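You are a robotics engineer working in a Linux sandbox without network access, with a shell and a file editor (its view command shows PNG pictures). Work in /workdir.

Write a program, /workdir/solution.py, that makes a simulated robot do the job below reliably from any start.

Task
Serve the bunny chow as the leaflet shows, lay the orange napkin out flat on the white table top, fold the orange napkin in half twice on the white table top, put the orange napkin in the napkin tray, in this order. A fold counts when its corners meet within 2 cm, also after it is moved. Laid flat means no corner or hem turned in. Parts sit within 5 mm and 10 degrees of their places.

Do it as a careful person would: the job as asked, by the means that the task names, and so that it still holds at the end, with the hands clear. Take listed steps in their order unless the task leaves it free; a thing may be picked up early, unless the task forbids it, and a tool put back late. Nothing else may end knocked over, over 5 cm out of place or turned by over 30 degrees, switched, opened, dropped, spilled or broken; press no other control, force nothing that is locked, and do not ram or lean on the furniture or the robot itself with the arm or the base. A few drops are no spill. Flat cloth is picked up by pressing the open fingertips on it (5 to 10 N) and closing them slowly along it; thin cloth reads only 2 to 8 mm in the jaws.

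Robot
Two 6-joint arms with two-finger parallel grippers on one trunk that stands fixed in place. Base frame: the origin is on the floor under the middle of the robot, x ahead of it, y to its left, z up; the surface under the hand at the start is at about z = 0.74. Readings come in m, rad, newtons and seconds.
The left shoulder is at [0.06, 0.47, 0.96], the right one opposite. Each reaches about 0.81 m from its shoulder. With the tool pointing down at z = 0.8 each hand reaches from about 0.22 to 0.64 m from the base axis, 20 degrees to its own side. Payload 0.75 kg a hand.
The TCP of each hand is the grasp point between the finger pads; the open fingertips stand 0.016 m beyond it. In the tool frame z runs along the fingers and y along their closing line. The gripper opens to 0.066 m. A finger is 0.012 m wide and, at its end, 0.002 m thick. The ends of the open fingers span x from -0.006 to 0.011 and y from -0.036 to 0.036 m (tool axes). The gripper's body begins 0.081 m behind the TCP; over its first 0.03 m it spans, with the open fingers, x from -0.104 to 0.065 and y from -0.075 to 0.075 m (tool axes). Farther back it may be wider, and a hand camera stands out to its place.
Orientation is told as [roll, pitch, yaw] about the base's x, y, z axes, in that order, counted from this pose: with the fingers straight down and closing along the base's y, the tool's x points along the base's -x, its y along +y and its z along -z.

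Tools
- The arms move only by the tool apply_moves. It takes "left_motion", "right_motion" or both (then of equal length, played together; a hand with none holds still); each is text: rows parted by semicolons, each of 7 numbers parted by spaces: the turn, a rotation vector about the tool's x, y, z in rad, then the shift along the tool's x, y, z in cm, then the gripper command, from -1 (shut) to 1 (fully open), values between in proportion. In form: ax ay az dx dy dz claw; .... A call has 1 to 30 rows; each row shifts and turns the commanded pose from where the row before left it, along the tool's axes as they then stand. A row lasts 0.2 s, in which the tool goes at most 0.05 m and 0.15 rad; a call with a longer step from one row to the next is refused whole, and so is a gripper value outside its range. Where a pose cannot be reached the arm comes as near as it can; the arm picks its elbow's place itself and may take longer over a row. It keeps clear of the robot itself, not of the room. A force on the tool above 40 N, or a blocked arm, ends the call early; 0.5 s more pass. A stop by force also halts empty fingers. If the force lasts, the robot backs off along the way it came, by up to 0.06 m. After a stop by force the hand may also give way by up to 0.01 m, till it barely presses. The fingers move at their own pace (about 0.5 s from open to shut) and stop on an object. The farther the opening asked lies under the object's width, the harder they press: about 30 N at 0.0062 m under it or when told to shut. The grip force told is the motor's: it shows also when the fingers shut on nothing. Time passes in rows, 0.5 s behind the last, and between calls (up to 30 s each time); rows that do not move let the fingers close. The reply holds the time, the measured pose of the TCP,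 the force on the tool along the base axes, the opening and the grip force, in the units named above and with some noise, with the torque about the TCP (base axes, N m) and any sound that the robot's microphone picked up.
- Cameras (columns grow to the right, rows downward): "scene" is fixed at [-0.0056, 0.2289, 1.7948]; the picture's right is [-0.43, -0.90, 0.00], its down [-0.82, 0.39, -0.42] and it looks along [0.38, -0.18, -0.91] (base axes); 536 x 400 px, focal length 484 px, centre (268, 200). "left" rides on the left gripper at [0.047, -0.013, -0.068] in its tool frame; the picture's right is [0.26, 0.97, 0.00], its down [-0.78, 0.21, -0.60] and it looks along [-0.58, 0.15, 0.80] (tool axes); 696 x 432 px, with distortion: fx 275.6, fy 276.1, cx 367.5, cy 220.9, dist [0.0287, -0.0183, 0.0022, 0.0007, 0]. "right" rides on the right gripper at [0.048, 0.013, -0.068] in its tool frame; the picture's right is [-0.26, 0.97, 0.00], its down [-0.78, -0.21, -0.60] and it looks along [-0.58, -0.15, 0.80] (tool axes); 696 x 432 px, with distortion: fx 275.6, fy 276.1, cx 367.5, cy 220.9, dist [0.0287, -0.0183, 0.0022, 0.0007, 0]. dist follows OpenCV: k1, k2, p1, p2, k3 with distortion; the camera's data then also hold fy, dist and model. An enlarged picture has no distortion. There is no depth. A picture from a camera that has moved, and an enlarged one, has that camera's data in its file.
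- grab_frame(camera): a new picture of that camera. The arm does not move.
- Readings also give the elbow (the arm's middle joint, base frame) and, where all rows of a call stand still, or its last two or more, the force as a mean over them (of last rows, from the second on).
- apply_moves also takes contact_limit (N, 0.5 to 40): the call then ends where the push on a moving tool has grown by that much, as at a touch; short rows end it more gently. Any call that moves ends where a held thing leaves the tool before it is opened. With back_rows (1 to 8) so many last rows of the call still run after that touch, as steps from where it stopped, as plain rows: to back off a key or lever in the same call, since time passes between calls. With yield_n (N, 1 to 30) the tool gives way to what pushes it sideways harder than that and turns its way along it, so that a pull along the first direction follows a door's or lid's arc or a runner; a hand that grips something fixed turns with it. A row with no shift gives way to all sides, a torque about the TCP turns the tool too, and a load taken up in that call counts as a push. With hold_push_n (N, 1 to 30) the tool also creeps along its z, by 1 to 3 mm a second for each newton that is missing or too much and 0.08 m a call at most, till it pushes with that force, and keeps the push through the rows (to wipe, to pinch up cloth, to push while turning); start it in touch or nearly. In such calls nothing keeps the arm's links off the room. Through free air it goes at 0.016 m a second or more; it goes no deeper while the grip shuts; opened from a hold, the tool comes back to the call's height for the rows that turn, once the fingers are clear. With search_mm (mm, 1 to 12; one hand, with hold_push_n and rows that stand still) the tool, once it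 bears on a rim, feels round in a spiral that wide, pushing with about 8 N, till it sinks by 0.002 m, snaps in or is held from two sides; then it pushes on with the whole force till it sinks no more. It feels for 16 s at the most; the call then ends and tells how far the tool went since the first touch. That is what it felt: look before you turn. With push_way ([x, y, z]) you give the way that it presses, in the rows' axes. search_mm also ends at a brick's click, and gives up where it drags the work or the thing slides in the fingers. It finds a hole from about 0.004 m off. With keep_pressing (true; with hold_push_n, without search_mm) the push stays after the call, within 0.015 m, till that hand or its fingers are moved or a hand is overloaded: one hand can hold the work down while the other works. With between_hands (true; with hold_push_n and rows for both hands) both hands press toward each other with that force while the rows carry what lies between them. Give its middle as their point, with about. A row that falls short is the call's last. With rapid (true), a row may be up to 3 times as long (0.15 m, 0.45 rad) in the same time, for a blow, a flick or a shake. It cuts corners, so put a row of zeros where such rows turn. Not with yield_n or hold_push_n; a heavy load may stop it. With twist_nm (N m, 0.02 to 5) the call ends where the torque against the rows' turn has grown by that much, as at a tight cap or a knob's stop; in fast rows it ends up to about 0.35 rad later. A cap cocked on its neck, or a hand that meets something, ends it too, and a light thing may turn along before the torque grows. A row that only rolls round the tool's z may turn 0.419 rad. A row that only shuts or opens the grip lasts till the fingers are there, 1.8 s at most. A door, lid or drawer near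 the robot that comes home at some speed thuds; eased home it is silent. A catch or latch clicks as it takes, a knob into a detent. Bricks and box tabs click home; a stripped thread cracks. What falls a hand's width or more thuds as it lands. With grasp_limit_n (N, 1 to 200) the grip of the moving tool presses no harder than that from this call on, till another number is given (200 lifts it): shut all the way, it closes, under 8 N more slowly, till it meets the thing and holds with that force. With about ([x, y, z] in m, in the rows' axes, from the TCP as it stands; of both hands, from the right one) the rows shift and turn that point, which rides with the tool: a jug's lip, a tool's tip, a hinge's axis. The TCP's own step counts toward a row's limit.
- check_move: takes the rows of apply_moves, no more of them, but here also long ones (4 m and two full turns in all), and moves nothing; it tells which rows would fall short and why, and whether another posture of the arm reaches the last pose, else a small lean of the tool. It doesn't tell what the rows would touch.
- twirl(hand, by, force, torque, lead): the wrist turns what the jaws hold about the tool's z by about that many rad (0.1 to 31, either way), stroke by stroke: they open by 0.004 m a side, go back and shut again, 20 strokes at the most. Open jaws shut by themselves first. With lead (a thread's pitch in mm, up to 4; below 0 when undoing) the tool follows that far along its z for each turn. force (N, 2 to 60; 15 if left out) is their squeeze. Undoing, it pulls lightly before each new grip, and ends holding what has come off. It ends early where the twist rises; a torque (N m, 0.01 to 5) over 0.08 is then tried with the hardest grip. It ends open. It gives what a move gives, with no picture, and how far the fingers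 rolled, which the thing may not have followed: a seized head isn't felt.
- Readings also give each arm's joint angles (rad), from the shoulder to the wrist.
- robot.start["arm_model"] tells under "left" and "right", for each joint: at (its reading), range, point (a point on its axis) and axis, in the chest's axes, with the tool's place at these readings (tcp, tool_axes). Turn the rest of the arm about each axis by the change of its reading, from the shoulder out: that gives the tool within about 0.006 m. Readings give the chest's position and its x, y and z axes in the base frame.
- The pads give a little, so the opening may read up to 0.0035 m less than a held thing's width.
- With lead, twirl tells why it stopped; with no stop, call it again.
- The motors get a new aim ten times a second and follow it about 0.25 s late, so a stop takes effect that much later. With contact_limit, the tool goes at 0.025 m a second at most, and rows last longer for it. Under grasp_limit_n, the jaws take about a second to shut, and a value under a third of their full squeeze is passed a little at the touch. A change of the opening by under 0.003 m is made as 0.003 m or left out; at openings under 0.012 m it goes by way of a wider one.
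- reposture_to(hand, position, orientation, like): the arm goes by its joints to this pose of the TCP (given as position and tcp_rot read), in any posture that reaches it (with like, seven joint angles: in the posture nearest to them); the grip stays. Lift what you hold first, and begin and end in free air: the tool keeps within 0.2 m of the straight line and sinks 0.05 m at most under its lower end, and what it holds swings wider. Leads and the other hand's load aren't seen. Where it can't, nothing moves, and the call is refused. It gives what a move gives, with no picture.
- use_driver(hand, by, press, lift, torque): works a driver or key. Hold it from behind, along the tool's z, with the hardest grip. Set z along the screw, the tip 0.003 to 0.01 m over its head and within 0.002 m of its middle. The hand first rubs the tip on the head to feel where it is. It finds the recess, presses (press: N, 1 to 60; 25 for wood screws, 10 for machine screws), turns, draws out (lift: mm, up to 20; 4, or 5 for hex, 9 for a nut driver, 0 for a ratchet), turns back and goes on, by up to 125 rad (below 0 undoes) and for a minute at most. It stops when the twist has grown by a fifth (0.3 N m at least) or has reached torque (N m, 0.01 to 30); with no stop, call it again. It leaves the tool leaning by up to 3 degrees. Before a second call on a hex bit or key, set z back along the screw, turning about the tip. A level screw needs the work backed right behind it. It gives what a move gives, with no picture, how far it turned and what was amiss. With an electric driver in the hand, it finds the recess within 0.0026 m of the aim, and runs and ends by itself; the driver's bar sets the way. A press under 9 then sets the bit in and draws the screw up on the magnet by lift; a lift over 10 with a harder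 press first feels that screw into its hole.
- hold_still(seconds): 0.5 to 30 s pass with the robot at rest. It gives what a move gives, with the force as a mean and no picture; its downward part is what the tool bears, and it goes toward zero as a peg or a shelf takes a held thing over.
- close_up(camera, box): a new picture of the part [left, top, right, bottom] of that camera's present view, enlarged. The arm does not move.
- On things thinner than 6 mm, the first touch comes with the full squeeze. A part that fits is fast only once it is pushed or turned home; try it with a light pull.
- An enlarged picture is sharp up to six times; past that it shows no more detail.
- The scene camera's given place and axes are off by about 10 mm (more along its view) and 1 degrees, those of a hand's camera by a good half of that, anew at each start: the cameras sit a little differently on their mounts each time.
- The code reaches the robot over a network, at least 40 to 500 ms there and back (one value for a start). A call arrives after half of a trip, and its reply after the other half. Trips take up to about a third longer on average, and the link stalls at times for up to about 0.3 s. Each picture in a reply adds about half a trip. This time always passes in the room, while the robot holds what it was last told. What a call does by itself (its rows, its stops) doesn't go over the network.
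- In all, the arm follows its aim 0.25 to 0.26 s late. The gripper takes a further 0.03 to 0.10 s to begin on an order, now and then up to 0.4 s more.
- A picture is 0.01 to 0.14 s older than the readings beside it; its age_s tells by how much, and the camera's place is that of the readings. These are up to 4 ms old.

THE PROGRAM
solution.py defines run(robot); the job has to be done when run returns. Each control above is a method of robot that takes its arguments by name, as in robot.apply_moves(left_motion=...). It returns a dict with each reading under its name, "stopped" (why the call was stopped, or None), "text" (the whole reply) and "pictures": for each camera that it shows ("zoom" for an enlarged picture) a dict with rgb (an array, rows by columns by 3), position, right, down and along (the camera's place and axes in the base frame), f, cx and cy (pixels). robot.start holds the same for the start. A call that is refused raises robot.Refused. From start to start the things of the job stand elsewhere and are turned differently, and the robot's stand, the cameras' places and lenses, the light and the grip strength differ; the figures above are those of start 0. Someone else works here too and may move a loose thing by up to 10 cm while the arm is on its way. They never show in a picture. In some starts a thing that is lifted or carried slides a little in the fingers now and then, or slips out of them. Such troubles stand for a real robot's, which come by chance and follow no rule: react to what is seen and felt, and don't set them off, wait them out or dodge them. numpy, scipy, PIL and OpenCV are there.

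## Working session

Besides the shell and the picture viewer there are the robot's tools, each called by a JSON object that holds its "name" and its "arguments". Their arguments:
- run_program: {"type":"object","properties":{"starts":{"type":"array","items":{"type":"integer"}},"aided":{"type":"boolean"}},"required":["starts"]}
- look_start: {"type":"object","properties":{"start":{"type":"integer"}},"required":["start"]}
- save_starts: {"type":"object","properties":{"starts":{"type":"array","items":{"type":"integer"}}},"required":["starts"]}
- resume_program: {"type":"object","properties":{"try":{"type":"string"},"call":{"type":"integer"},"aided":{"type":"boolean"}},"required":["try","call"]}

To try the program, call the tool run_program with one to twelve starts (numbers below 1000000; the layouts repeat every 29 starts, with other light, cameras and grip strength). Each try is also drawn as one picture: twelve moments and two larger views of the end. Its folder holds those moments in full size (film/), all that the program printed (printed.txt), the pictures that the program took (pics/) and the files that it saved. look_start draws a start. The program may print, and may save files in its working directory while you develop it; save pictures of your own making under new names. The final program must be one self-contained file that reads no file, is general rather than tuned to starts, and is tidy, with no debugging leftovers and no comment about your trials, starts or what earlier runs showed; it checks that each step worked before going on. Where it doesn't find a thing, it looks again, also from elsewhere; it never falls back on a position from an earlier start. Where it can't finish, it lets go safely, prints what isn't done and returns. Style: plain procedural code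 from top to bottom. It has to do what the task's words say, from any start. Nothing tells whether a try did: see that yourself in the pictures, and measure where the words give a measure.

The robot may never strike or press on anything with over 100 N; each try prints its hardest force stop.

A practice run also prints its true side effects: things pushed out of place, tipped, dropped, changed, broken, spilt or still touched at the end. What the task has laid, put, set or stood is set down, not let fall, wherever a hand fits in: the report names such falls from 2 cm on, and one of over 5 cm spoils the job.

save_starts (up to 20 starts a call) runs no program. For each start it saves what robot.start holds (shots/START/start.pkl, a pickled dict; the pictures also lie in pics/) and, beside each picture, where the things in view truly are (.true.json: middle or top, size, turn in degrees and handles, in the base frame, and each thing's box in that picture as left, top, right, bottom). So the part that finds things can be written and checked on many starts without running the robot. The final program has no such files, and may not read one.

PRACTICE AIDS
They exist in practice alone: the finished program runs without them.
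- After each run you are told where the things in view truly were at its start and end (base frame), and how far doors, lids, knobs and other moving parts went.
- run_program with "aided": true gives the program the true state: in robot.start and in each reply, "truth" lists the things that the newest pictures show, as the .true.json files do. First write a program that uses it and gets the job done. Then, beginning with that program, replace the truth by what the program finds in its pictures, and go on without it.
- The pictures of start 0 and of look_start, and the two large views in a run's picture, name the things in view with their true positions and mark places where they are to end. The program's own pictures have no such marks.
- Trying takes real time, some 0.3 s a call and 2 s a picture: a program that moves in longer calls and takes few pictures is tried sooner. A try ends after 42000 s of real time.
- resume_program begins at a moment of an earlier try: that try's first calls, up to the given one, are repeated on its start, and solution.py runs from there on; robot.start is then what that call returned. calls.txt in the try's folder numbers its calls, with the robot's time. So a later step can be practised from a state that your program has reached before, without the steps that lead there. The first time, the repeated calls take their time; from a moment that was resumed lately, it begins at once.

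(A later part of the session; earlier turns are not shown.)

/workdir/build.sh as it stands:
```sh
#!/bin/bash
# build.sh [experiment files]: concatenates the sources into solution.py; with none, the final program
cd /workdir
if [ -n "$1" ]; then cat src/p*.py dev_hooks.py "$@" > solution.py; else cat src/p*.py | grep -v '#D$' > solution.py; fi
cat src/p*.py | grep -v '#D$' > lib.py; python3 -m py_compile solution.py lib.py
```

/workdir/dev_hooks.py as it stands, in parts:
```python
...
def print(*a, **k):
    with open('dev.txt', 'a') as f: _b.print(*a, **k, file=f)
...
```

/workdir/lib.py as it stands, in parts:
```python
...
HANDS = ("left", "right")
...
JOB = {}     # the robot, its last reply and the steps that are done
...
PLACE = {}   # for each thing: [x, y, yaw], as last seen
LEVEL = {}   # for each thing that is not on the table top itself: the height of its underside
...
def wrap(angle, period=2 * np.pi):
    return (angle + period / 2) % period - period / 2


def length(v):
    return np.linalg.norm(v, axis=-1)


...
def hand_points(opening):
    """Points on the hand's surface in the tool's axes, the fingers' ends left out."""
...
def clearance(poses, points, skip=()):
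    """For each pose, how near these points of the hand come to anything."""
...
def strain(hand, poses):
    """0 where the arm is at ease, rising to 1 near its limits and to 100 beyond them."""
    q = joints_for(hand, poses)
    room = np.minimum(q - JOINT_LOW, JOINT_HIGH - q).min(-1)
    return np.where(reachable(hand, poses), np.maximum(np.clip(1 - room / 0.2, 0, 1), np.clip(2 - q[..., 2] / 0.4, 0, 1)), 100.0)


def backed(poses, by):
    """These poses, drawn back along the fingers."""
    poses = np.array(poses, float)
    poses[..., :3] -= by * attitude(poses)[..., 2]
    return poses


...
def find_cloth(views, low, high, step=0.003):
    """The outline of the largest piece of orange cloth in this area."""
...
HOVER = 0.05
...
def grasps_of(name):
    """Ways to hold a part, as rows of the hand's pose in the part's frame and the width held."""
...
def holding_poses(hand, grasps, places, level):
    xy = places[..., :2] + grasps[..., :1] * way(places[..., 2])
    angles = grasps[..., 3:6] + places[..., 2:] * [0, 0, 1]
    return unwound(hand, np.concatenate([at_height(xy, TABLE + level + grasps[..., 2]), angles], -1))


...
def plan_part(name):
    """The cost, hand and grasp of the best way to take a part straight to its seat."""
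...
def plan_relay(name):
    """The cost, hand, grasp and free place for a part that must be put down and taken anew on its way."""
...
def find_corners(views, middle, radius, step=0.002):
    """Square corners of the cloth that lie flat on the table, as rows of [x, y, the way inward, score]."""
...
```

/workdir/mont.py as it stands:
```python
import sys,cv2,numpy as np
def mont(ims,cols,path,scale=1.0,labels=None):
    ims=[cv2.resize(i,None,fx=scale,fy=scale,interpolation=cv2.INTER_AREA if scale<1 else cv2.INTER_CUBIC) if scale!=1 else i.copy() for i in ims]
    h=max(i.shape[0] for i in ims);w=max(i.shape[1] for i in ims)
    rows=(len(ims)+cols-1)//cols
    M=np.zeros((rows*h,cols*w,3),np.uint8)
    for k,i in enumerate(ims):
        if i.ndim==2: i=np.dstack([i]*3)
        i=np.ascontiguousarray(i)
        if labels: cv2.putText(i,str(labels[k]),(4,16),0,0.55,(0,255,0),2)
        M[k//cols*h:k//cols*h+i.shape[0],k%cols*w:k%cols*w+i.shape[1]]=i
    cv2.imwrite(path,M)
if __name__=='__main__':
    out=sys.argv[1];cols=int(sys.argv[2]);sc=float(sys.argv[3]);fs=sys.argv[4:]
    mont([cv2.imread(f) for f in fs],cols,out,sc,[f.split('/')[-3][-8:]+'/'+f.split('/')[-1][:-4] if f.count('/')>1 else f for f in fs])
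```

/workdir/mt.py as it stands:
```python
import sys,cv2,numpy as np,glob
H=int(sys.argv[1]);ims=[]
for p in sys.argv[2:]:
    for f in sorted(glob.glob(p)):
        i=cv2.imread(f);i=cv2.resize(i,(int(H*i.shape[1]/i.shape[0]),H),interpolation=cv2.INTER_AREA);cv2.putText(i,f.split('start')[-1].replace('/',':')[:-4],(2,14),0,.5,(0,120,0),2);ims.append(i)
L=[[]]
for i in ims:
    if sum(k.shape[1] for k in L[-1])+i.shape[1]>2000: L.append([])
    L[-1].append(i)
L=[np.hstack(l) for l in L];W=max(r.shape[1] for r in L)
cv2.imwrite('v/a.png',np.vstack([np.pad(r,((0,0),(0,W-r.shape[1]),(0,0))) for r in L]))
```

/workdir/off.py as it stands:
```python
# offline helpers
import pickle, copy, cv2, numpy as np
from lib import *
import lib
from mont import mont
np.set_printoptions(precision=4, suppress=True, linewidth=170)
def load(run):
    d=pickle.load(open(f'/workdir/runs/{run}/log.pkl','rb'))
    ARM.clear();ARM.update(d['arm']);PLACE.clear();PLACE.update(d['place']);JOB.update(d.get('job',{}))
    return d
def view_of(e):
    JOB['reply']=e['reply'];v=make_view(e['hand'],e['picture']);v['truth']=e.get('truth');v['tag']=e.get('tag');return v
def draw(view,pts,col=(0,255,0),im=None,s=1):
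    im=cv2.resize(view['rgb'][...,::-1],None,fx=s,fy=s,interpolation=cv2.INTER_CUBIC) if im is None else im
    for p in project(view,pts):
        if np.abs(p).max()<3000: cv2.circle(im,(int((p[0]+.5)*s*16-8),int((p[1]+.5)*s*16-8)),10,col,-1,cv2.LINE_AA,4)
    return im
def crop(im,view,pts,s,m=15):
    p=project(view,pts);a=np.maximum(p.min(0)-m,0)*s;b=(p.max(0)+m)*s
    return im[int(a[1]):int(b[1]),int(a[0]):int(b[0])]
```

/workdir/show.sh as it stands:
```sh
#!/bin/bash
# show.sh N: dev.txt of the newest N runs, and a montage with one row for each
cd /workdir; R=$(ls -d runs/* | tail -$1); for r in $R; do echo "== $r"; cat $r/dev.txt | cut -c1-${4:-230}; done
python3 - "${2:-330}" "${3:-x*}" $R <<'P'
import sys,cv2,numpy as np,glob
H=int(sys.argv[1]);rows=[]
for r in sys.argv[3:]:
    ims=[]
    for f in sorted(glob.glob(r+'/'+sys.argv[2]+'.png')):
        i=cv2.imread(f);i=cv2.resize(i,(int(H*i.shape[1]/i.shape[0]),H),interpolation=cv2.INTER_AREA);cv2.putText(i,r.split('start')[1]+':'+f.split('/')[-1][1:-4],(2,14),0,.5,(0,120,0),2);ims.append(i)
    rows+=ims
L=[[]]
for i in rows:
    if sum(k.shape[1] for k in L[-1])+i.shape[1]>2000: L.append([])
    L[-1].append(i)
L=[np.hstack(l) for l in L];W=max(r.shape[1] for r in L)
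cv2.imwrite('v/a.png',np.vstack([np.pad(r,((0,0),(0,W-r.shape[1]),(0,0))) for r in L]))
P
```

```bash
cd /workdir && ./show.sh 1 330
```

```text
== runs/102_start0
   pinned 0>3: -26,5,13 1>2: -4,5,2 open 0.51 top 15
   brushed 0>3: -27,7,13 1>2: -3,7,2 open 0.5 top 15
      drift [array([-4., -3., -1.]), array([-5.,  7.,  1.])]
   pressed 0>3: -28,6,14 1>2: -3,7,1 open 0.51 top 15
   ironed 0>3: -28,8,14 1>2: -4,7,1 open 0.52 top 15
   pinned 0>3: -28,7,14 1>2: -3,6,1 open 0.52 top 15
   brushed 0>3: -24,6,9 1>2: -3,6,1 open 0.5 top 15
      drift [array([-2., -5., -2.]), array([-2.,  7.,  1.])]
   pressed 0>3: -26,7,15 1>2: -3,6,2 open 0.51 top 17
   ironed 0>3: -25,6,14 1>2: -3,7,1 open 0.52 top 15
L2 share 0.477 [0.37 0.88 0.89 0.57] [-7. -1. -4. -3.] 550,160,15 520,-129,2 523,-136,1 575,153,1 open 0.52 top 15 d01,12,23,30,02,13 [291, 8, 294, 29, 298, 287]
checkpoint f1 call 512 time 822.1
L2 share 0.487 [0.87 0.88 0.84 0.45] [-3.  3. -8. -1.] 574,-44,14 287,-78,2 281,-82,1 572,-71,1 open 0.51 top 15 d01,12,23,30,02,13 [289, 7, 291, 30, 296, 285]
checkpoint turned call 534 time 873.0
   fold costs [np.float64(0.7), np.float64(202.7)]
FOLD 2 [1.   0.06] 574,-44,14 287,-78,2 281,-82,1 572,-71,1 open 0.51 top 15 d01,12,23,30,02,13 [289, 7, 291, 30, 296, 285]
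   corner left [ 0.    -0.002  0.     0.038]
   corner right [ 0.    -0.002  0.     0.097]
   touch [(array([ 0. , -1.1,  3.5]), 12.7), (array([ 0.1, -1.5,  1.8]), 11.7)] gap [0.0042, 0.0079]
   pinched 2>3: -251,25,25 1>0: -247,20,14 open 0.45 top 31
   lifted 2>3: -193,21,74 1>0: -191,11,66 open 0.37 top 83
   behind left 0.0 0.0
   behind right 0.0 0.05
   apex 2>3: -148,23,128 1>0: -148,14,121 open 0.3 top 137
   land left [[ 0.004 -0.016 -0.16  -0.221]]
   land right [[0.01  0.008 0.08  0.002]]
   down 2>3: -52,25,36 1>0: -57,21,33 open 0.28 top 47
   dropped 2>3: -22,22,9 1>0: -13,8,-8 open 0.29 top 26
drop2 553,-64,13 540,-57,5 525,-60,10 548,-81,1 open 0.29 top 26 d01,12,23,30,02,13 [17, 16, 32, 21, 28, 26]
   Q [0.75 0.85 0.83 0.34] [132. 164. 153. 155.] area 0.260
checkpoint drop2 call 575 time 936.0
   pinned 2>3: -20,22,9 1>0: -12,8,-7 open 0.28 top 25
   brushed 2>3: -17,23,9 1>0: -11,10,-5 open 0.27 top 21
      drift [array([-6., -5., -2.]), array([-3.,  6., -0.])]
   pressed 2>3: -16,23,10 1>0: -11,9,-6 open 0.27 top 19
   ironed 2>3: -18,19,9 1>0: -11,9,-6 open 0.29 top 19
   pinned 2>3: -18,19,8 1>0: -12,9,-5 open 0.28 top 18
   brushed 2>3: -16,19,10 1>0: -12,10,2 open 0.27 top 20
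      drift [array([-5., -8., -3.]), array([-1.,  5.,  1.])]
   pressed 2>3: -16,17,7 1>0: -11,9,6 open 0.27 top 19
   ironed 2>3: -17,17,9 1>0: -11,11,0 open 0.28 top 18
L4 share 0.257 [0.76 0.85 0.86 0.37] [-5. -3.  2. 13.] 543,-65,5 531,-55,5 521,-61,10 539,-77,1 open 0.28 top 18 d01,12,23,30,02,13 [16, 13, 26, 13, 23, 24]
F2 max 26 rel 5,11,4 -5,23,4 -16,18,9 c3 [539. -77.   1.] open 0.28 top 18
checkpoint f2 call 609 time 998.5
```

View /workdir/v/a.png

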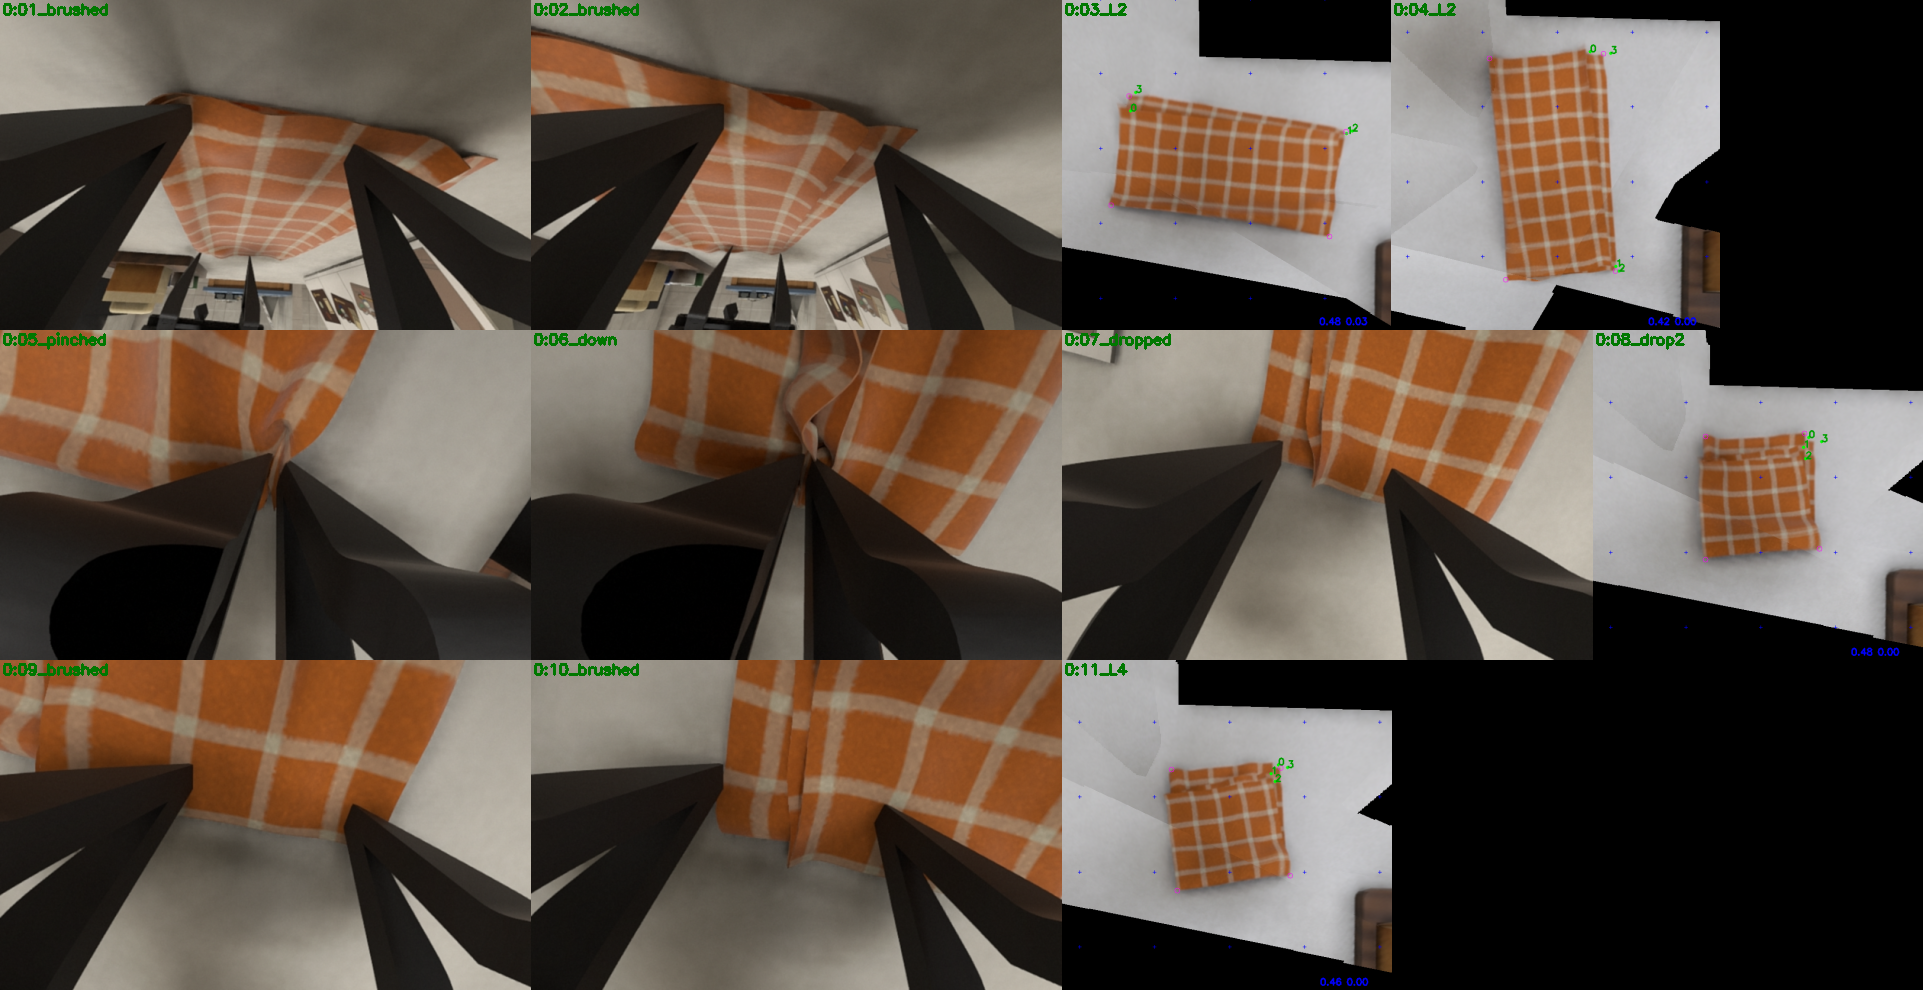

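```bash
cd /workdir && python3 - <<'E'
import cv2,numpy as np
a=[cv2.imread(f'runs/{r}.png') for r in ('102_start0/x01_brushed','102_start0/x02_brushed','101_start0/x03_dropped','101_start0/x05_brushed')]
b=[(180,90,680,290),(220,90,620,250),(300,30,600,150),(220,100,570,240)]
o=[cv2.resize(i[t:u,l:r],(1000,400),interpolation=cv2.INTER_CUBIC) for i,(l,t,r,u) in zip(a,b)]
cv2.imwrite('v/a.png',np.vstack([np.hstack(o[:2]),np.hstack(o[2:])]))
E
```

```text
(no output)
```

View /workdir/v/a.png

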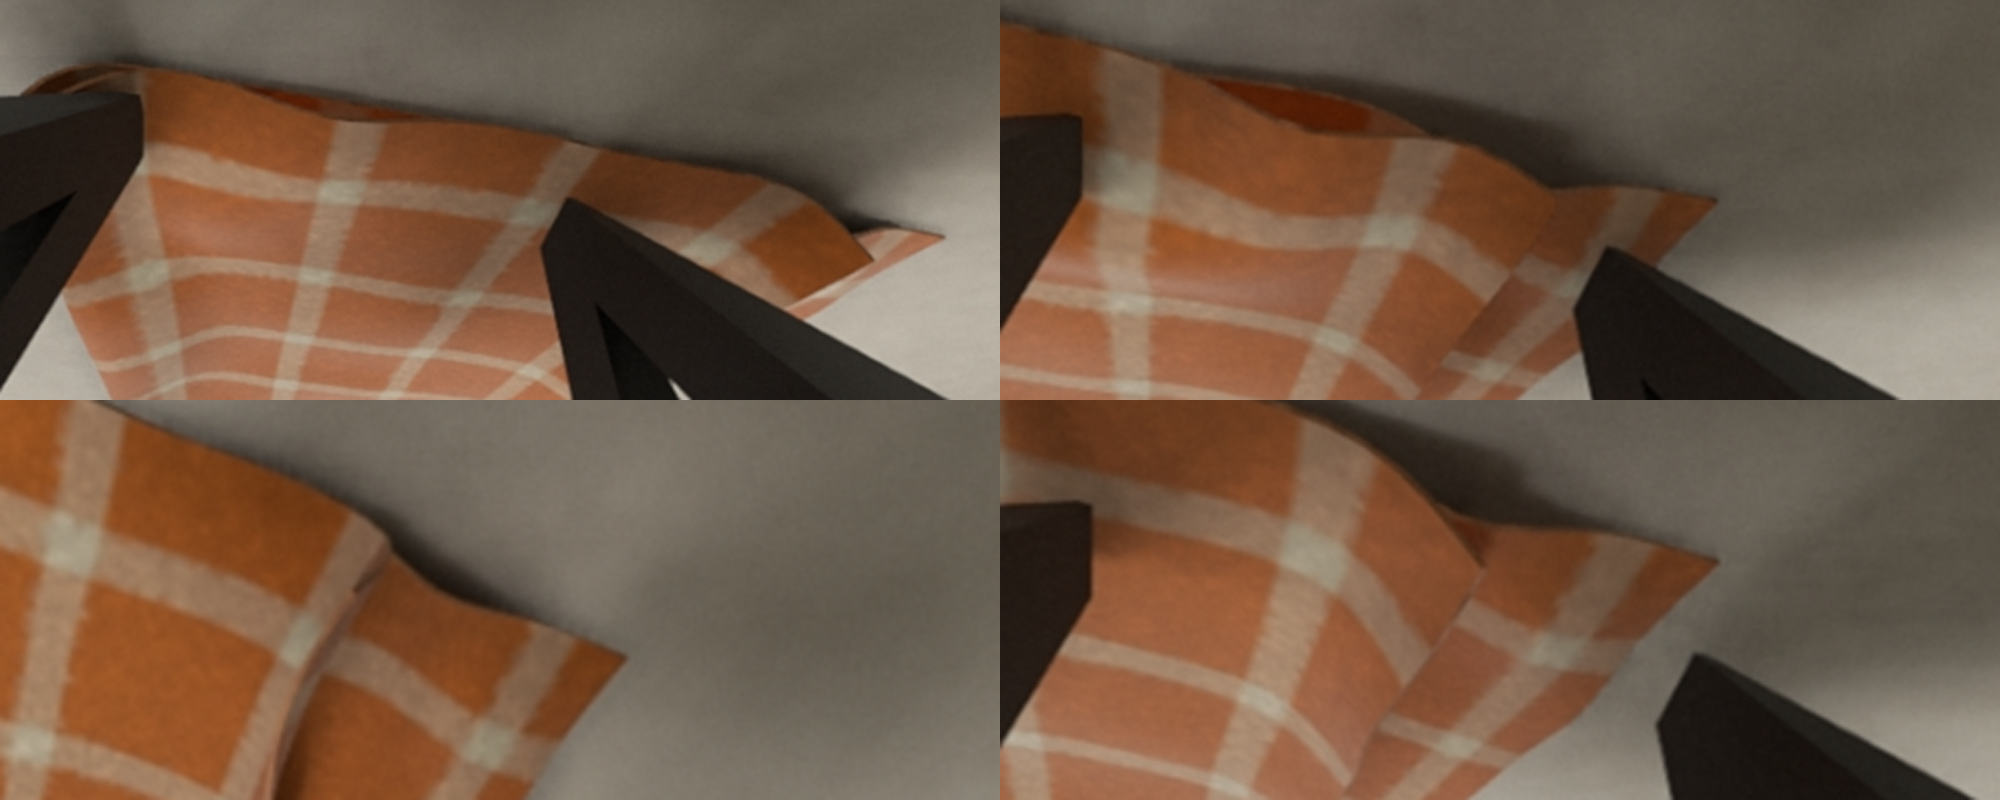

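```bash
cd /workdir && ./build.sh && head -30 runs/071_start1/dev.txt | cut -c1-150; cat > t30.py <<'E'
from off import *
d=load('071_start1');L=d['log']
i=[k for k,e in enumerate(L) if e['tag']=='plug'][0];e=L[i-1]
PLACE.clear();PLACE.update(e['place']);LEVEL.update(e['level']);print(PLACE,LEVEL,JOB['edge'])
JOB['done']=['loaf']
for h in HANDS:
    g=grasps_of('plug');P=holding_poses(h,g,PLACE['plug'],0.0);s=strain(h,P);print(h,'reach',(s<50).sum(),len(s))
    ok=s<50
    for gg,p,ss in zip(g[ok],P[ok],s[ok]): print(gg[3:].round(2),p[3:].round(2),round(ss,2),'back',strain(h,backed(p,HOVER)).round(1),'clear',clearance(p[None],hand_points(0.06),['plug']).round(3),'heap',clearance(p[None],hand_points(0.06),['plug','heap']).round(3))
print(plan_part('plug'),plan_relay('plug'))
E
python3 t30.py 2>&1 | tail -50; sed -n '/^SIZE/,/^$/p;/^def distance_to/,/^$/p' src/p2_sight.py
```

```text
   grip loaf right [ 0.    0.    0.04  0.   -0.   -1.57  0.06] 0.049 5.7 [-1.2  0.  -2.3]
   held loaf 147 0.91 [-1.4 -0.2 -2. ] [ 0.2 -2.4  0.2]
   aim [-1.5 -0.2 -1.9  2.9 41.1  3. ] (42, 0.79)
   EST-TRUE held [-6.5  2.4 -1.5] base [-4.2  1.6] yaw 173
   pressed [-0.4  0.3 -0.9] 2.6   end [-3.   0.4 -3.9] 0.4
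   held loaf 140 0.9 [ 1.5 -0.1 -3. ] [ 0.   1.  -0.2]
   TRUE loaf [-0.3 -0.7] yaw 0 tilt 0 [0.749, 0.809]
   seen [ 1.4 -3.1] yaw 0.3 high -1.8 tilt 0.7 share 0.94 0.0
   TRUE loaf [ 1.8 -1.5] yaw 0 tilt 0 [0.749, 0.809]
   grip chutney right [0.   0.   0.02 0.   0.5  4.19 0.04] 0.0416 19.0 [ 0.2  1.6 -0.1]
   grip spoon right [-0.04  0.    0.    0.   -0.    3.14  0.01] 0.0109 19.5 [ 1.5  0.  -1.4]
   grip spoon right [-0.04  0.    0.    0.   -0.    0.    0.01] 0.0109 16.8 [-0.1  1.5 -1.3]
   grip spoon right [-0.04  0.    0.    0.   -0.    0.    0.01] 0.0109 17.0 [-0.1  0.7  1.5]
   grip spoon right [-0.04  0.    0.    0.   -0.    0.    0.01] 0.0109 17.2 [ 1.1  1.  -1.5]
   grip spoon right [-0.04  0.    0.    0.   -0.    0.    0.01] 0.0109 19.7 [ 1.   0.9 -1.3]
   grip spoon right [-0.04  0.    0.    0.   -0.    0.    0.01] 0.0109 17.6 [0.4 1.7 1.5]
   grip spoon right [-0.04  0.    0.    0.   -0.    0.    0.01] 0.0109 19.7 [ 0.7 -0.2 -1.3]
   grip spoon right [-0.04  0.    0.    0.   -0.    0.    0.01] 0.0109 19.5 [ 1.5 -0.6 -0.8]
   grip spoon right [-0.04  0.    0.    0.   -0.    0.    0.01] 0.0109 19.7 [ 0.9 -0.6 -1.4]
   grip spoon right [-0.04  0.    0.    0.   -0.    0.    0.01] 0.0109 17.0 [ 2.1  1.9 -0.1]
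   grip spoon right [-0.04  0.    0.    0.   -0.    0.    0.01] 0.0109 19.4 [ 3.8  0.9 -1.2]
Not done: plug, chutney, carrot, raita, spoon, napkin laid flat, first fold, second fold, napkin in the tray, board back in its place
END ['loaf'] 461.5
   TRUE loaf [ 1.8 -1.5] yaw 0 tilt 0 [0.749, 0.809]
{'board': array([ 0.3368, -0.1664,  4.6026]), 'tray': array([0.3744, 0.4037, 0.0338]), 'leaflet': array([ 0.6686, -0.1465, -0.02  ]), 'loaf': array([ 0.3438, -0.1028,  4.6026]), 'plug': array([0.582, 0.04 , 1.7  ]), 'chutney': array([ 0.55 , -0.056,  0.   ]), 'carrot': array([ 0.532, -0.322,  0.   ]), 'raita': array([ 0.332, -0.35 ,  0.   ]), 'spoon': array([ 0.466, -0.116,  1.5  ]), 'heap': array([0.497 , 0.1836, 0.    ])} {'loaf': 0.009} 0.22300000000000011
left reach 11 204
[-0.12 -0.8  -1.57  0.04] [-0.12 -0.8   0.13] 0.81 back 0.0 clear [-0.004] heap [0.023]
[-0.12 -0.7  -1.57  0.04] [-0.12 -0.7   0.13] 0.87 back 0.0 clear [-0.003] heap [0.022]
[0.12 0.6  1.57 0.04] [ 0.12  0.6  -3.01] 0.96 back 0.1 clear [-0.003] heap [0.023]
[0.12 0.7  1.57 0.04] [ 0.12  0.7  -3.01] 0.84 back 0.0 clear [-0.003] heap [0.024]
[0.12 0.8  1.57 0.04] [ 0.12  0.8  -3.01] 0.81 back 0.0 clear [-0.002] heap [0.015]
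[-0.12  0.6   0.    0.06] [-0.12  0.6   1.7 ] 0.81 back 0.0 clear [-0.025] heap [0.026]
[-0.12  0.7   0.    0.06] [-0.12  0.7   1.7 ] 0.69 back 0.0 clear [-0.041] heap [0.025]
[-0.12  0.8   0.    0.06] [-0.12  0.8   1.7 ] 0.66 back 0.0 clear [-0.043] heap [0.015]
[ 0.12 -0.8   3.14  0.06] [ 0.12 -0.8  -1.44] 0.66 back 0.0 clear [-0.015] heap [0.025]
[ 0.12 -0.7   3.14  0.06] [ 0.12 -0.7  -1.44] 0.72 back 0.0 clear [-0.008] heap [0.026]
[ 0.12 -0.6   3.14  0.06] [ 0.12 -0.6  -1.44] 0.87 back 0.0 clear [-0.005] heap [0.027]
right reach 0 204
(np.float64(112.69095026690627), 'left', array([ 0.    ,  0.    ,  0.0155, -0.12  , -0.7   , -1.5708,  0.04  ]), None) (np.float64(113.69654910874978), 'left', array([ 0.    ,  0.    ,  0.0155, -0.12  , -0.7   , -1.5708,  0.04  ]), array([0.407 , 0.015 , 6.4124]))
SIZE = {"board": (0.112, 0.083, 0.01, BOARD_TOP), "tray": (0.1025, 0.1025, 0.012, 0.028),
        "loaf": (0.029, 0.038, 0.004, 0.06), "plug": (0.02, 0.028, 0.005, 0.024),
        "spoon": (0.0555, 0.015, 0.012, 0.012), "heap": (0.07, 0.07, 0.07, 0.06),
        **{dish: (0.0222, 0.0222, 0.0222, 0.032) for dish in DISHES}}
FOOTPRINT = {name: rounded(*size[:3]) for name, size in SIZE.items()}
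PERIOD = {"board": np.pi, "tray": np.pi / 2, "loaf": np.pi, "plug": np.pi, "spoon": 2 * np.pi}
CAVITY = rounded(0.022, 0.03, 0.0001)
HANDLE = np.array([(-0.0555, -1.0), (-0.02, -1.0), (0.018, -0.8), (0.018, 0.8), (-0.02, 1.0), (-0.0555, 1.0)])
BOWL = circle(1.0) * [0.0205, 0.015]
# Convex bodies, each as (loop, height) rings.
BODIES = {"board": [[(FOOTPRINT["board"], 0.0), (FOOTPRINT["board"], BOARD_TOP)]],
          "tray": [[(FOOTPRINT["tray"] * 0.976, 0.001), (FOOTPRINT["tray"], 0.026)]],
          "loaf": [[(FOOTPRINT["loaf"], 0.0), (FOOTPRINT["loaf"], 0.06)]],
          "plug": [[(rounded(0.02 - inset, 0.028 - inset, 0.005 - inset), z)
                    for inset, z in ((0.002, 0.001), (0.0, 0.005), (0.0, 0.019), (0.002, 0.023))]],
          "spoon": [[(HANDLE * [1, 0.0058 * np.sin(a)], 0.006 - 0.0058 * np.cos(a)) for a in np.arange(1, 6) * np.pi / 6],
                    [(BOWL * 0.75 + [0.035, 0], 0.001), (BOWL + [0.035, 0], 0.009)]],
          **{dish: [[(circle(0.019), 0.0), (FOOTPRINT[dish], 0.031)]] for dish in DISHES}}
ANY_WAY = (np.nan,) * 3
FILLING = {"chutney": (-2.5, 3, 0), "carrot": (-1, 5, 0), "raita": (2, -4, 6)}

def distance_to(name, points):
    """How far these points lie beside a thing, and how far above it."""
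    half_x, half_y, radius, height = SIZE[name]
    beyond = np.abs(own_frame(PLACE[name], points)) - [half_x - radius, half_y - radius]
    beside = length(np.maximum(beyond, 0)) + np.minimum(beyond.max(-1), 0) - radius
    return beside, points[..., 2] - TABLE - LEVEL.get(name, 0.0) - height
```

```bash
cd /workdir && grep -n "LAY\|span\|take\|stroke" runs/071_start7/dev.txt | head -12 | cut -c1-260; ls runs/071_start*/x01* ; python3 mt.py 400 'runs/071_start*/x01_lay.png'
```

```text
75:LAY share 0.318 [0.82 0.   0.77 0.  ] 371,318,1 307,247,0 361,182,1 507,354,1 open 0.33 top 61 d01,12,23,30,02,13 [96, 85, 226, 141, 136, 227]
76:   stroke left 0.0 [0.3675 0.2013] [ 0.08 -0.08]
77:LAY share 0.447 [0.   0.   0.33 0.88] 369,317,1 306,260,1 442,96,3 513,335,1 open 0.47 top 53 d01,12,23,30,02,13 [85, 213, 249, 145, 233, 220]
80:   take {'left': array([ 0.3221,  0.3051,  0.74  ,  0.    , -0.45  ,  1.1054]), 'right': array([ 0.434 ,  0.126 ,  0.74  ,  0.    , -0.825 ,  0.6546])}
82:   span 0.3201636586959164 [0.0019, 0.0022]
85:LAY share 0.405 [0.  0.  0.  0.4] 618,177,1 415,104,2 569,-112,24 396,76,12 open 0.43 top 31 d01,12,23,30,02,13 [216, 266, 256, 244, 294, 35]
88:   take {'left': array([ 0.5946,  0.2041,  0.74  ,  0.    ,  0.225 , -3.1778]), 'right': array([ 0.5692, -0.0767,  0.74  ,  0.    , -0.6   ,  1.0546])}
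90:   span 0.3149092833647217 [0.0018, 0.0022]
93:LAY share 0.412 [0.43 0.   0.   0.  ] 594,197,1 373,40,5 543,-170,26 388,40,5 open 0.43 top 32 d01,12,23,30,02,13 [271, 271, 262, 259, 371, 15]
94:   stroke right 1.0 [0.3926 0.056 ] [ 0.0774 -0.08  ]
95:LAY share 0.415 [0.5 0.  0.  0. ] 552,189,1 415,-32,5 617,-196,21 432,-28,5 open 0.43 top 29 d01,12,23,30,02,13 [260, 261, 250, 248, 391, 17]
98:   take {'left': array([ 0.5366,  0.1694,  0.74  ,  0.    , -0.45  , -0.9378]), 'right': array([ 0.4314, -0.0158,  0.74  ,  0.    , -0.375 , -0.4654])}
runs/071_start0/x01_lay.png
runs/071_start10/x01_lay.png
runs/071_start2/x01_lay.png
runs/071_start3/x01_lay.png
runs/071_start4/x01_lay.png
runs/071_start5/x01_lay.png
runs/071_start6/x01_lay.png
runs/071_start7/x01_lay.png
runs/071_start9/x01_lay.png
```

View /workdir/v/a.png

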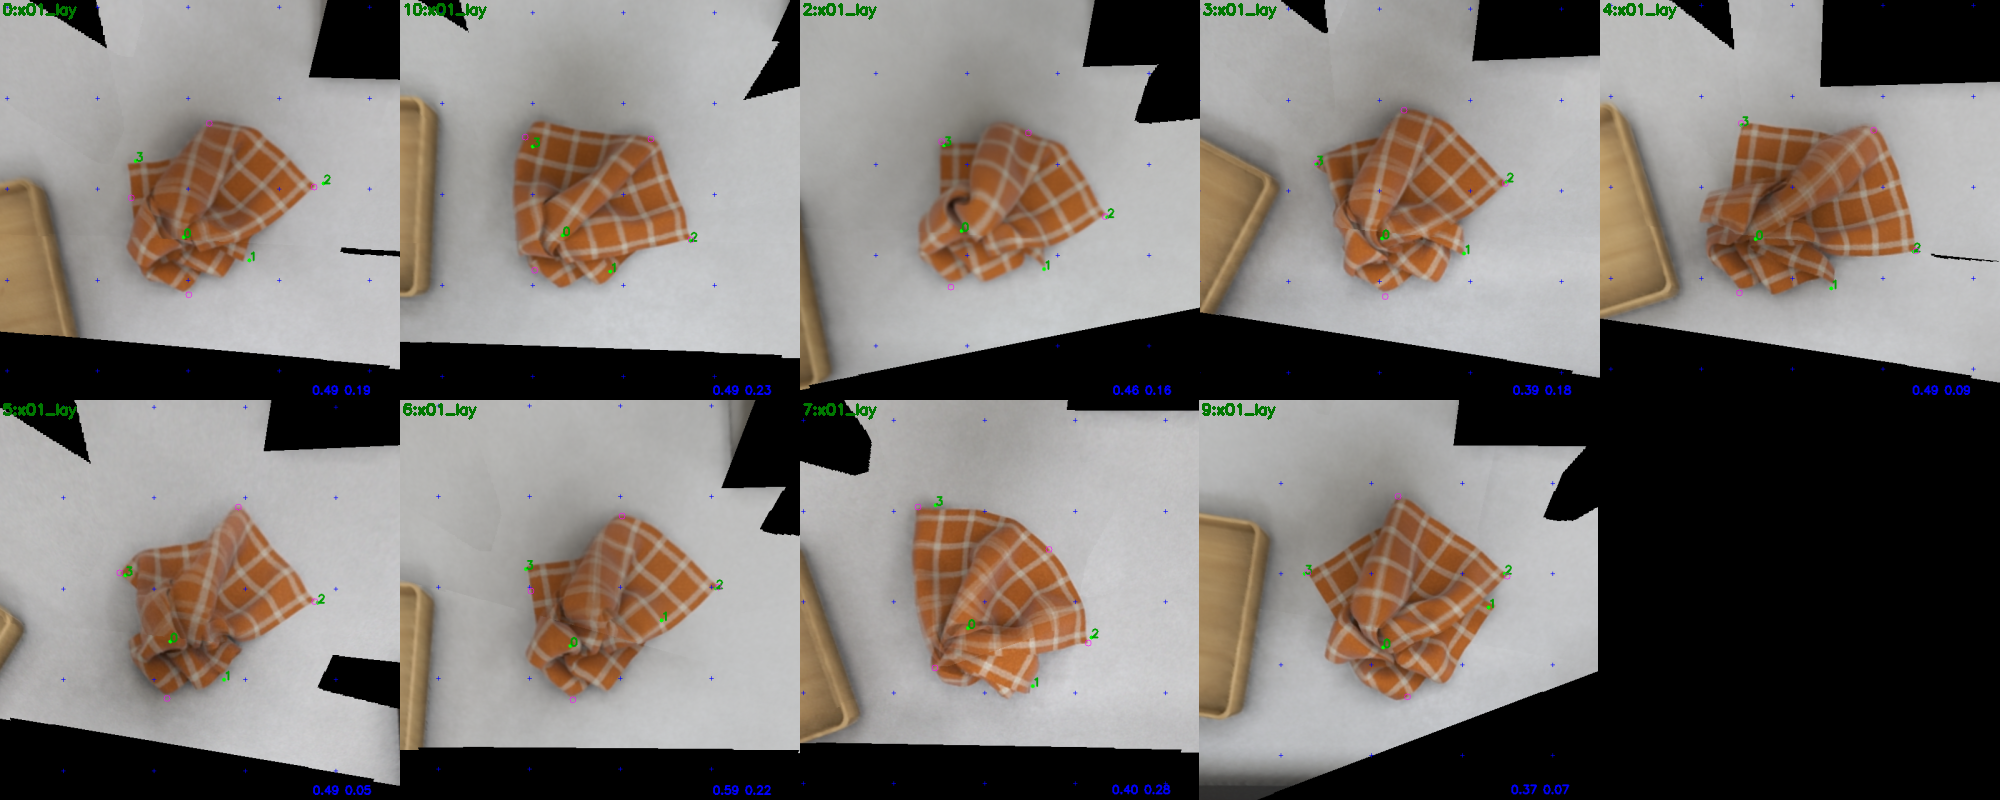

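```bash
cd /workdir && cat > t31.py <<'E'
from off import *
import sys,glob
ims=[]
for run in sorted(glob.glob('runs/071_start*/log.pkl')):
    run=run.split('/')[1];txt=open(f'runs/{run}/dev.txt').read()
    if 'checkpoint room' not in txt: continue
    c0=int(txt.split('checkpoint room call ')[1].split()[0]);d=load(run);L=[e for e in d['log'] if e['call']>c0]
    groups=[];
    for e in L:
        if groups and e['hand']=='left' and e['call']-groups[-1][-1]['call']<=3: groups[-1].append(e)
        else: groups.append([e])
    groups=[g for g in groups if len(g)>=2 and g[0]['hand']=='left'][:2 if run.endswith('7') else 1]
    for g in groups:
        PLACE.update(g[-1]['place']);vs=[view_of(e) for e in g if e['reply']['left_position'][2]>.9]
        T=np.array([t for k,t in g[-1]['truth'].items() if 'orange napkin' in k][0]['own_corners'])
        JOB['cloth']=find_cloth(vs,T[:,:2].mean(0)-.3,T[:,:2].mean(0)+.3,.002)
        F=find_corners(vs,JOB['cloth'].mean(0),.24)[:8]
        O=JOB['cloth'];sm=ndimage.gaussian_filter1d(O,2,axis=0,mode='wrap');s=np.r_[0,np.cumsum(length(np.diff(sm,axis=0)))]
        print(run,len(vs),'perim %.3f'%s[-1],' | '.join('c%d(%d) s%.2f a%d @%d'%(length(T[:,:2]-f[:2]).argmin(),1e3*length(T[:,:2]-f[:2]).min(),f[3],np.degrees(wrap(f[2])),1e3*s[length(O-f[:2]).argmin()]) for f in F))
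E
python3 t31.py; python3 mt.py 500 'runs/071_start7/x0[1-3]_lay.png'
```

```text
(no output)
```

View /workdir/v/a.png

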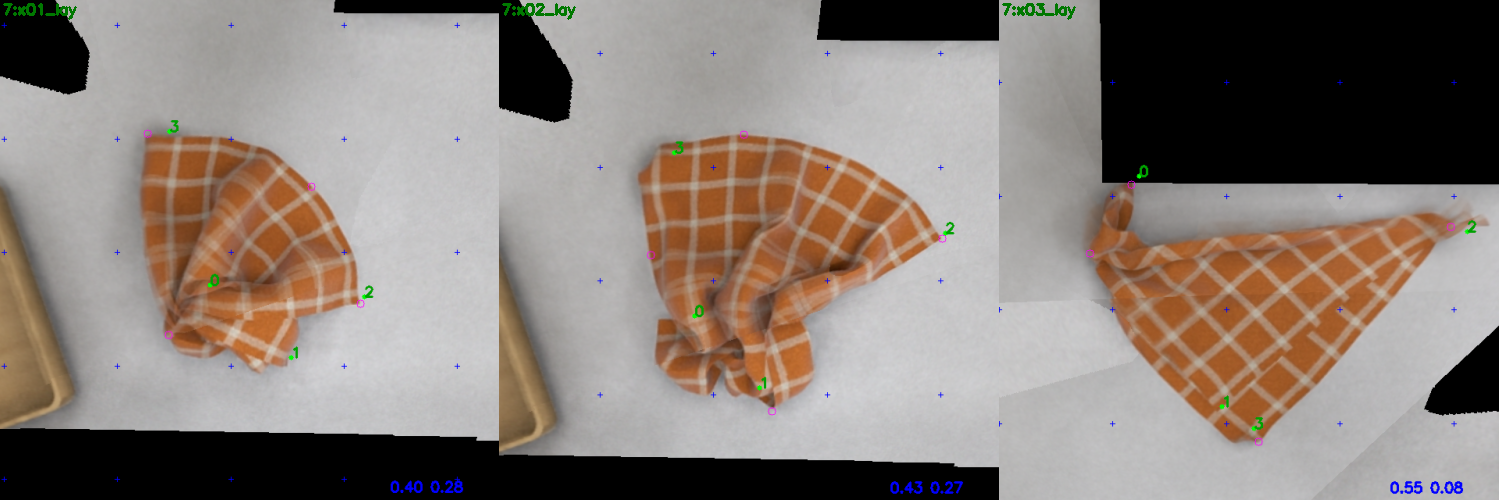

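```bash
cd /workdir && grep -n "LAY\|span\|stroke" runs/071_start10/dev.txt | head -8 | cut -c1-200; python3 mt.py 330 'runs/071_start10/x0[2-4]_lay.png' 'runs/071_start[0234569]/x02_lay.png' 'runs/071_start[39]/x03_lay.png'; python3 - <<'E'
import json,glob,numpy as np
for s in range(29):
    for f in glob.glob(f'/workdir/shots/{s}/**/*scene.true.json',recursive=True):
        T=json.load(open(f));T=T if isinstance(T,list) else T.get('things',T)
        for t in T:
            if 'orange napkin' in t['name']:
                C=np.array(t['own_corners']);print(s,' '.join('%d,%d,%d'%(c[0]*1e3,c[1]*1e3,round(c[2]*1e3-740)) for c in C),'d23 %d'%(1e3*np.linalg.norm(C[2]-C[3])),'ang %d'%np.degrees(np.arctan2(*(C[3]-C[2])[1::-1])),t['lies_open'])
E
```

```text
64:LAY share 0.282 [0.   0.   0.82 0.  ] 455,267,1 415,215,15 449,127,1 553,300,0 open 0.3 top 51 d01,12,23,30,02,13 [67, 95, 202, 103, 140, 163]
65:   stroke left 0.2 [0.4611 0.1427] [ 0.0089 -0.08  ]
66:LAY share 0.356 [0.37 0.   0.8  0.  ] 454,264,1 415,209,12 458,55,1 577,277,1 open 0.38 top 46 d01,12,23,30,02,13 [68, 160, 252, 124, 209, 176]
71:   span 0.2760020987051994 [0.0019, 0.0022]
74:LAY share 0.898 [0.   0.91 0.94 0.49] 308,204,1 294,-84,1 572,-111,1 566,156,1 open 0.92 top 17 d01,12,23,30,02,13 [288, 279, 267, 262, 411, 363]
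79:   span 0.2714556749639659 [0.002, 0.0019]
82:LAY share 0.867 [0.44 0.94 0.98 0.  ] 318,206,1 291,-83,1 526,-113,1 557,139,1 open 0.88 top 16 d01,12,23,30,02,13 [290, 237, 254, 248, 381, 346]
87:   span 0.26781773026180006 [0.0015, 0.0022]
0 447,205,1 422,133,9 506,51,1 531,258,3 d23 208 ang 83 0.28
1 447,202,0 418,111,20 496,51,1 566,292,1 d23 250 ang 73 0.38
2 427,206,1 385,115,22 442,46,1 521,225,4 d23 195 ang 66 0.27
3 348,197,1 331,107,6 410,60,3 429,270,1 d23 210 ang 84 0.3
4 443,140,0 389,57,21 429,-34,2 568,156,1 d23 235 ang 53 0.36
5 442,82,0 400,23,14 485,-80,1 515,132,3 d23 214 ang 81 0.29
6 536,255,0 564,155,6 599,95,1 620,304,1 d23 210 ang 84 0.29
7 371,318,1 307,247,0 361,182,1 507,354,1 d23 225 ang 49 0.33
8 439,205,0 402,144,18 460,46,1 534,232,2 d23 200 ang 68 0.27
9 319,87,1 363,-29,17 400,-47,1 400,174,1 d23 220 ang 90 0.33
10 455,267,1 415,215,15 449,127,1 553,300,0 d23 201 ang 58 0.3
11 419,213,1 424,91,4 427,40,1 511,244,4 d23 220 ang 67 0.28
12 489,116,0 452,57,16 509,-24,1 598,180,4 d23 222 ang 66 0.3
13 351,74,0 337,7,15 470,-67,1 454,163,3 d23 230 ang 93 0.35
14 466,178,0 434,91,17 500,50,1 572,255,1 d23 217 ang 70 0.31
15 347,209,0 293,140,17 372,46,1 456,261,1 d23 230 ang 68 0.32
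16 404,289,1 349,258,18 358,135,1 538,260,1 d23 219 ang 34 0.38
17 482,253,1 525,139,12 536,112,1 575,315,1 d23 206 ang 79 0.28
18 387,225,1 353,150,13 387,83,4 484,277,1 d23 216 ang 63 0.28
19 433,206,0 396,166,16 453,49,1 541,247,2 d23 216 ang 66 0.29
20 415,139,0 391,61,29 494,2,14 508,198,2 d23 196 ang 85 0.31
21 340,133,1 320,76,18 402,-16,1 445,220,1 d23 239 ang 79 0.37
22 404,67,0 370,8,6 425,-100,6 503,92,1 d23 207 ang 67 0.31
23 427,220,1 451,106,8 458,61,1 512,270,4 d23 215 ang 75 0.27
24 435,68,0 382,-13,3 426,-80,1 550,125,1 d23 239 ang 58 0.32
25 359,170,0 339,112,11 432,32,1 430,231,1 d23 199 ang 90 0.26
26 356,202,1 325,152,26 407,47,2 441,266,8 d23 221 ang 81 0.31
27 385,148,0 348,87,27 454,4,1 475,211,1 d23 208 ang 84 0.3
28 299,117,0 271,44,9 338,-29,1 404,162,1 d23 202 ang 70 0.3
```

View /workdir/v/a.png

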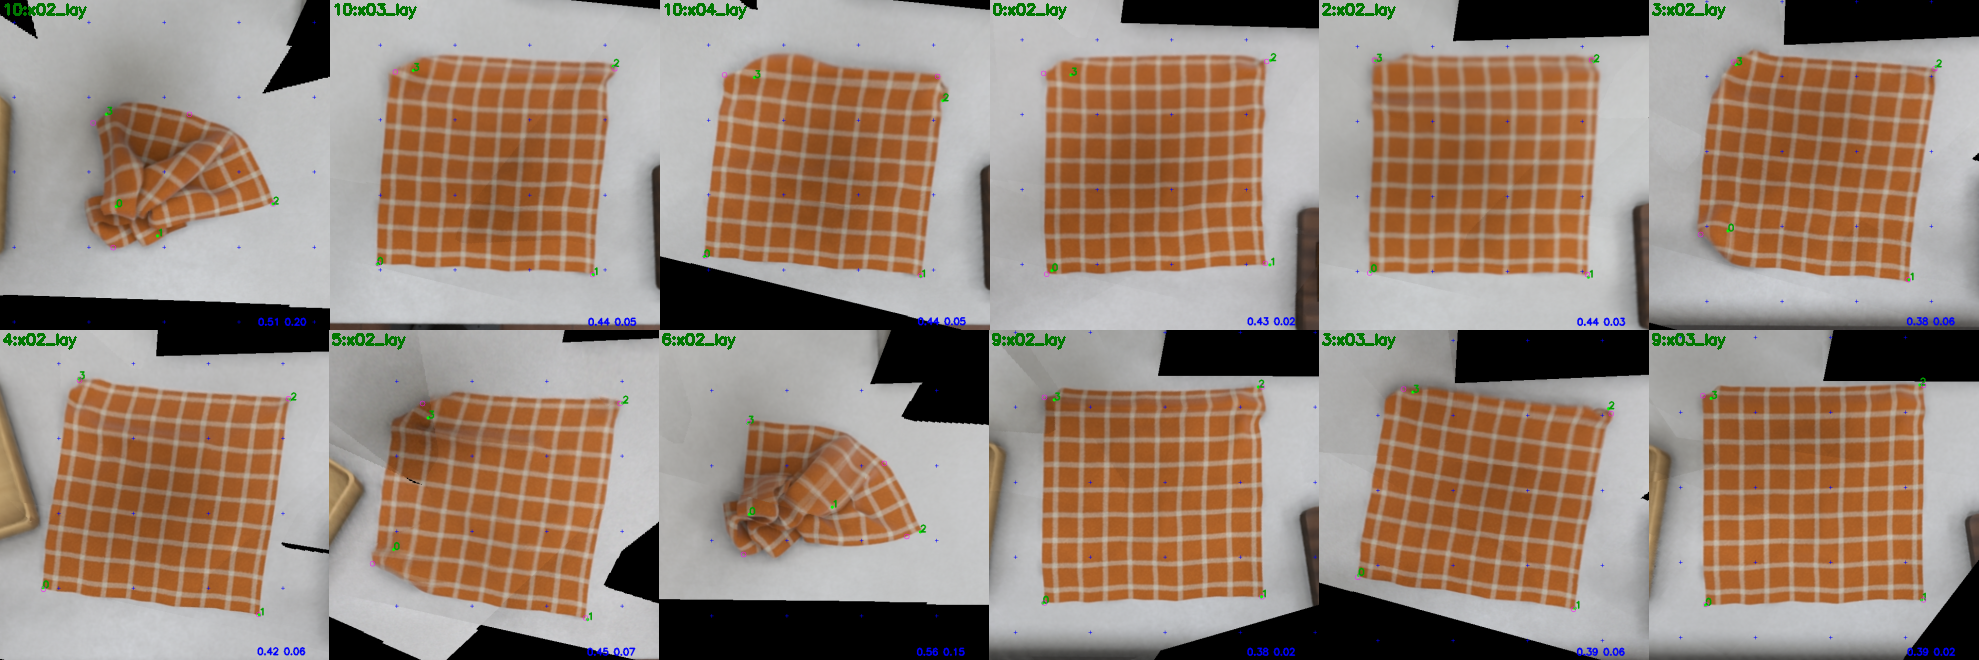

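```bash
cd /workdir && ls -la runs/071_start*/log.pkl; grep -c . runs/071_start0/dev.txt; grep checkpoint runs/071_start{0,7}/dev.txt; ls runs/*/log.pkl | tail -40 | tr '\n' ' '
```

```text
-rw-r--r-- 1 agent agent 35333166 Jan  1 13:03 runs/071_start1/log.pkl
147
runs/071_start0/dev.txt:checkpoint served call 209 time 294.5
runs/071_start0/dev.txt:checkpoint room call 231 time 337.6
runs/071_start7/dev.txt:checkpoint served call 260 time 446.5
runs/071_start7/dev.txt:checkpoint room call 306 time 563.0
runs/062_start13/log.pkl runs/063_start13/log.pkl runs/064_start13/log.pkl runs/065_start13/log.pkl runs/066_start13/log.pkl runs/067_start13/log.pkl runs/068_start8/log.pkl runs/069_start8/log.pkl runs/071_start1/log.pkl runs/072_start8/log.pkl runs/073_start8/log.pkl runs/074_start8/log.pkl runs/075_start8/log.pkl runs/076_start8/log.pkl runs/077_start8/log.pkl runs/078_start8/log.pkl runs/079_start8/log.pkl runs/080_start8/log.pkl runs/081_start8/log.pkl runs/082_start8/log.pkl runs/083_start8/log.pkl runs/084_start8/log.pkl runs/085_start8/log.pkl runs/086_start8/log.pkl runs/087_start8/log.pkl runs/088_start8/log.pkl runs/089_start8/log.pkl runs/090_start8/log.pkl runs/091_start8/log.pkl runs/092_start0/log.pkl runs/093_start0/log.pkl runs/094_start0/log.pkl runs/095_start5/log.pkl runs/096_start5/log.pkl runs/097_start5/log.pkl runs/098_start0/log.pkl runs/099_start5/log.pkl runs/100_start0/log.pkl runs/101_start0/log.pkl runs/102_start0/log.pkl 
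```

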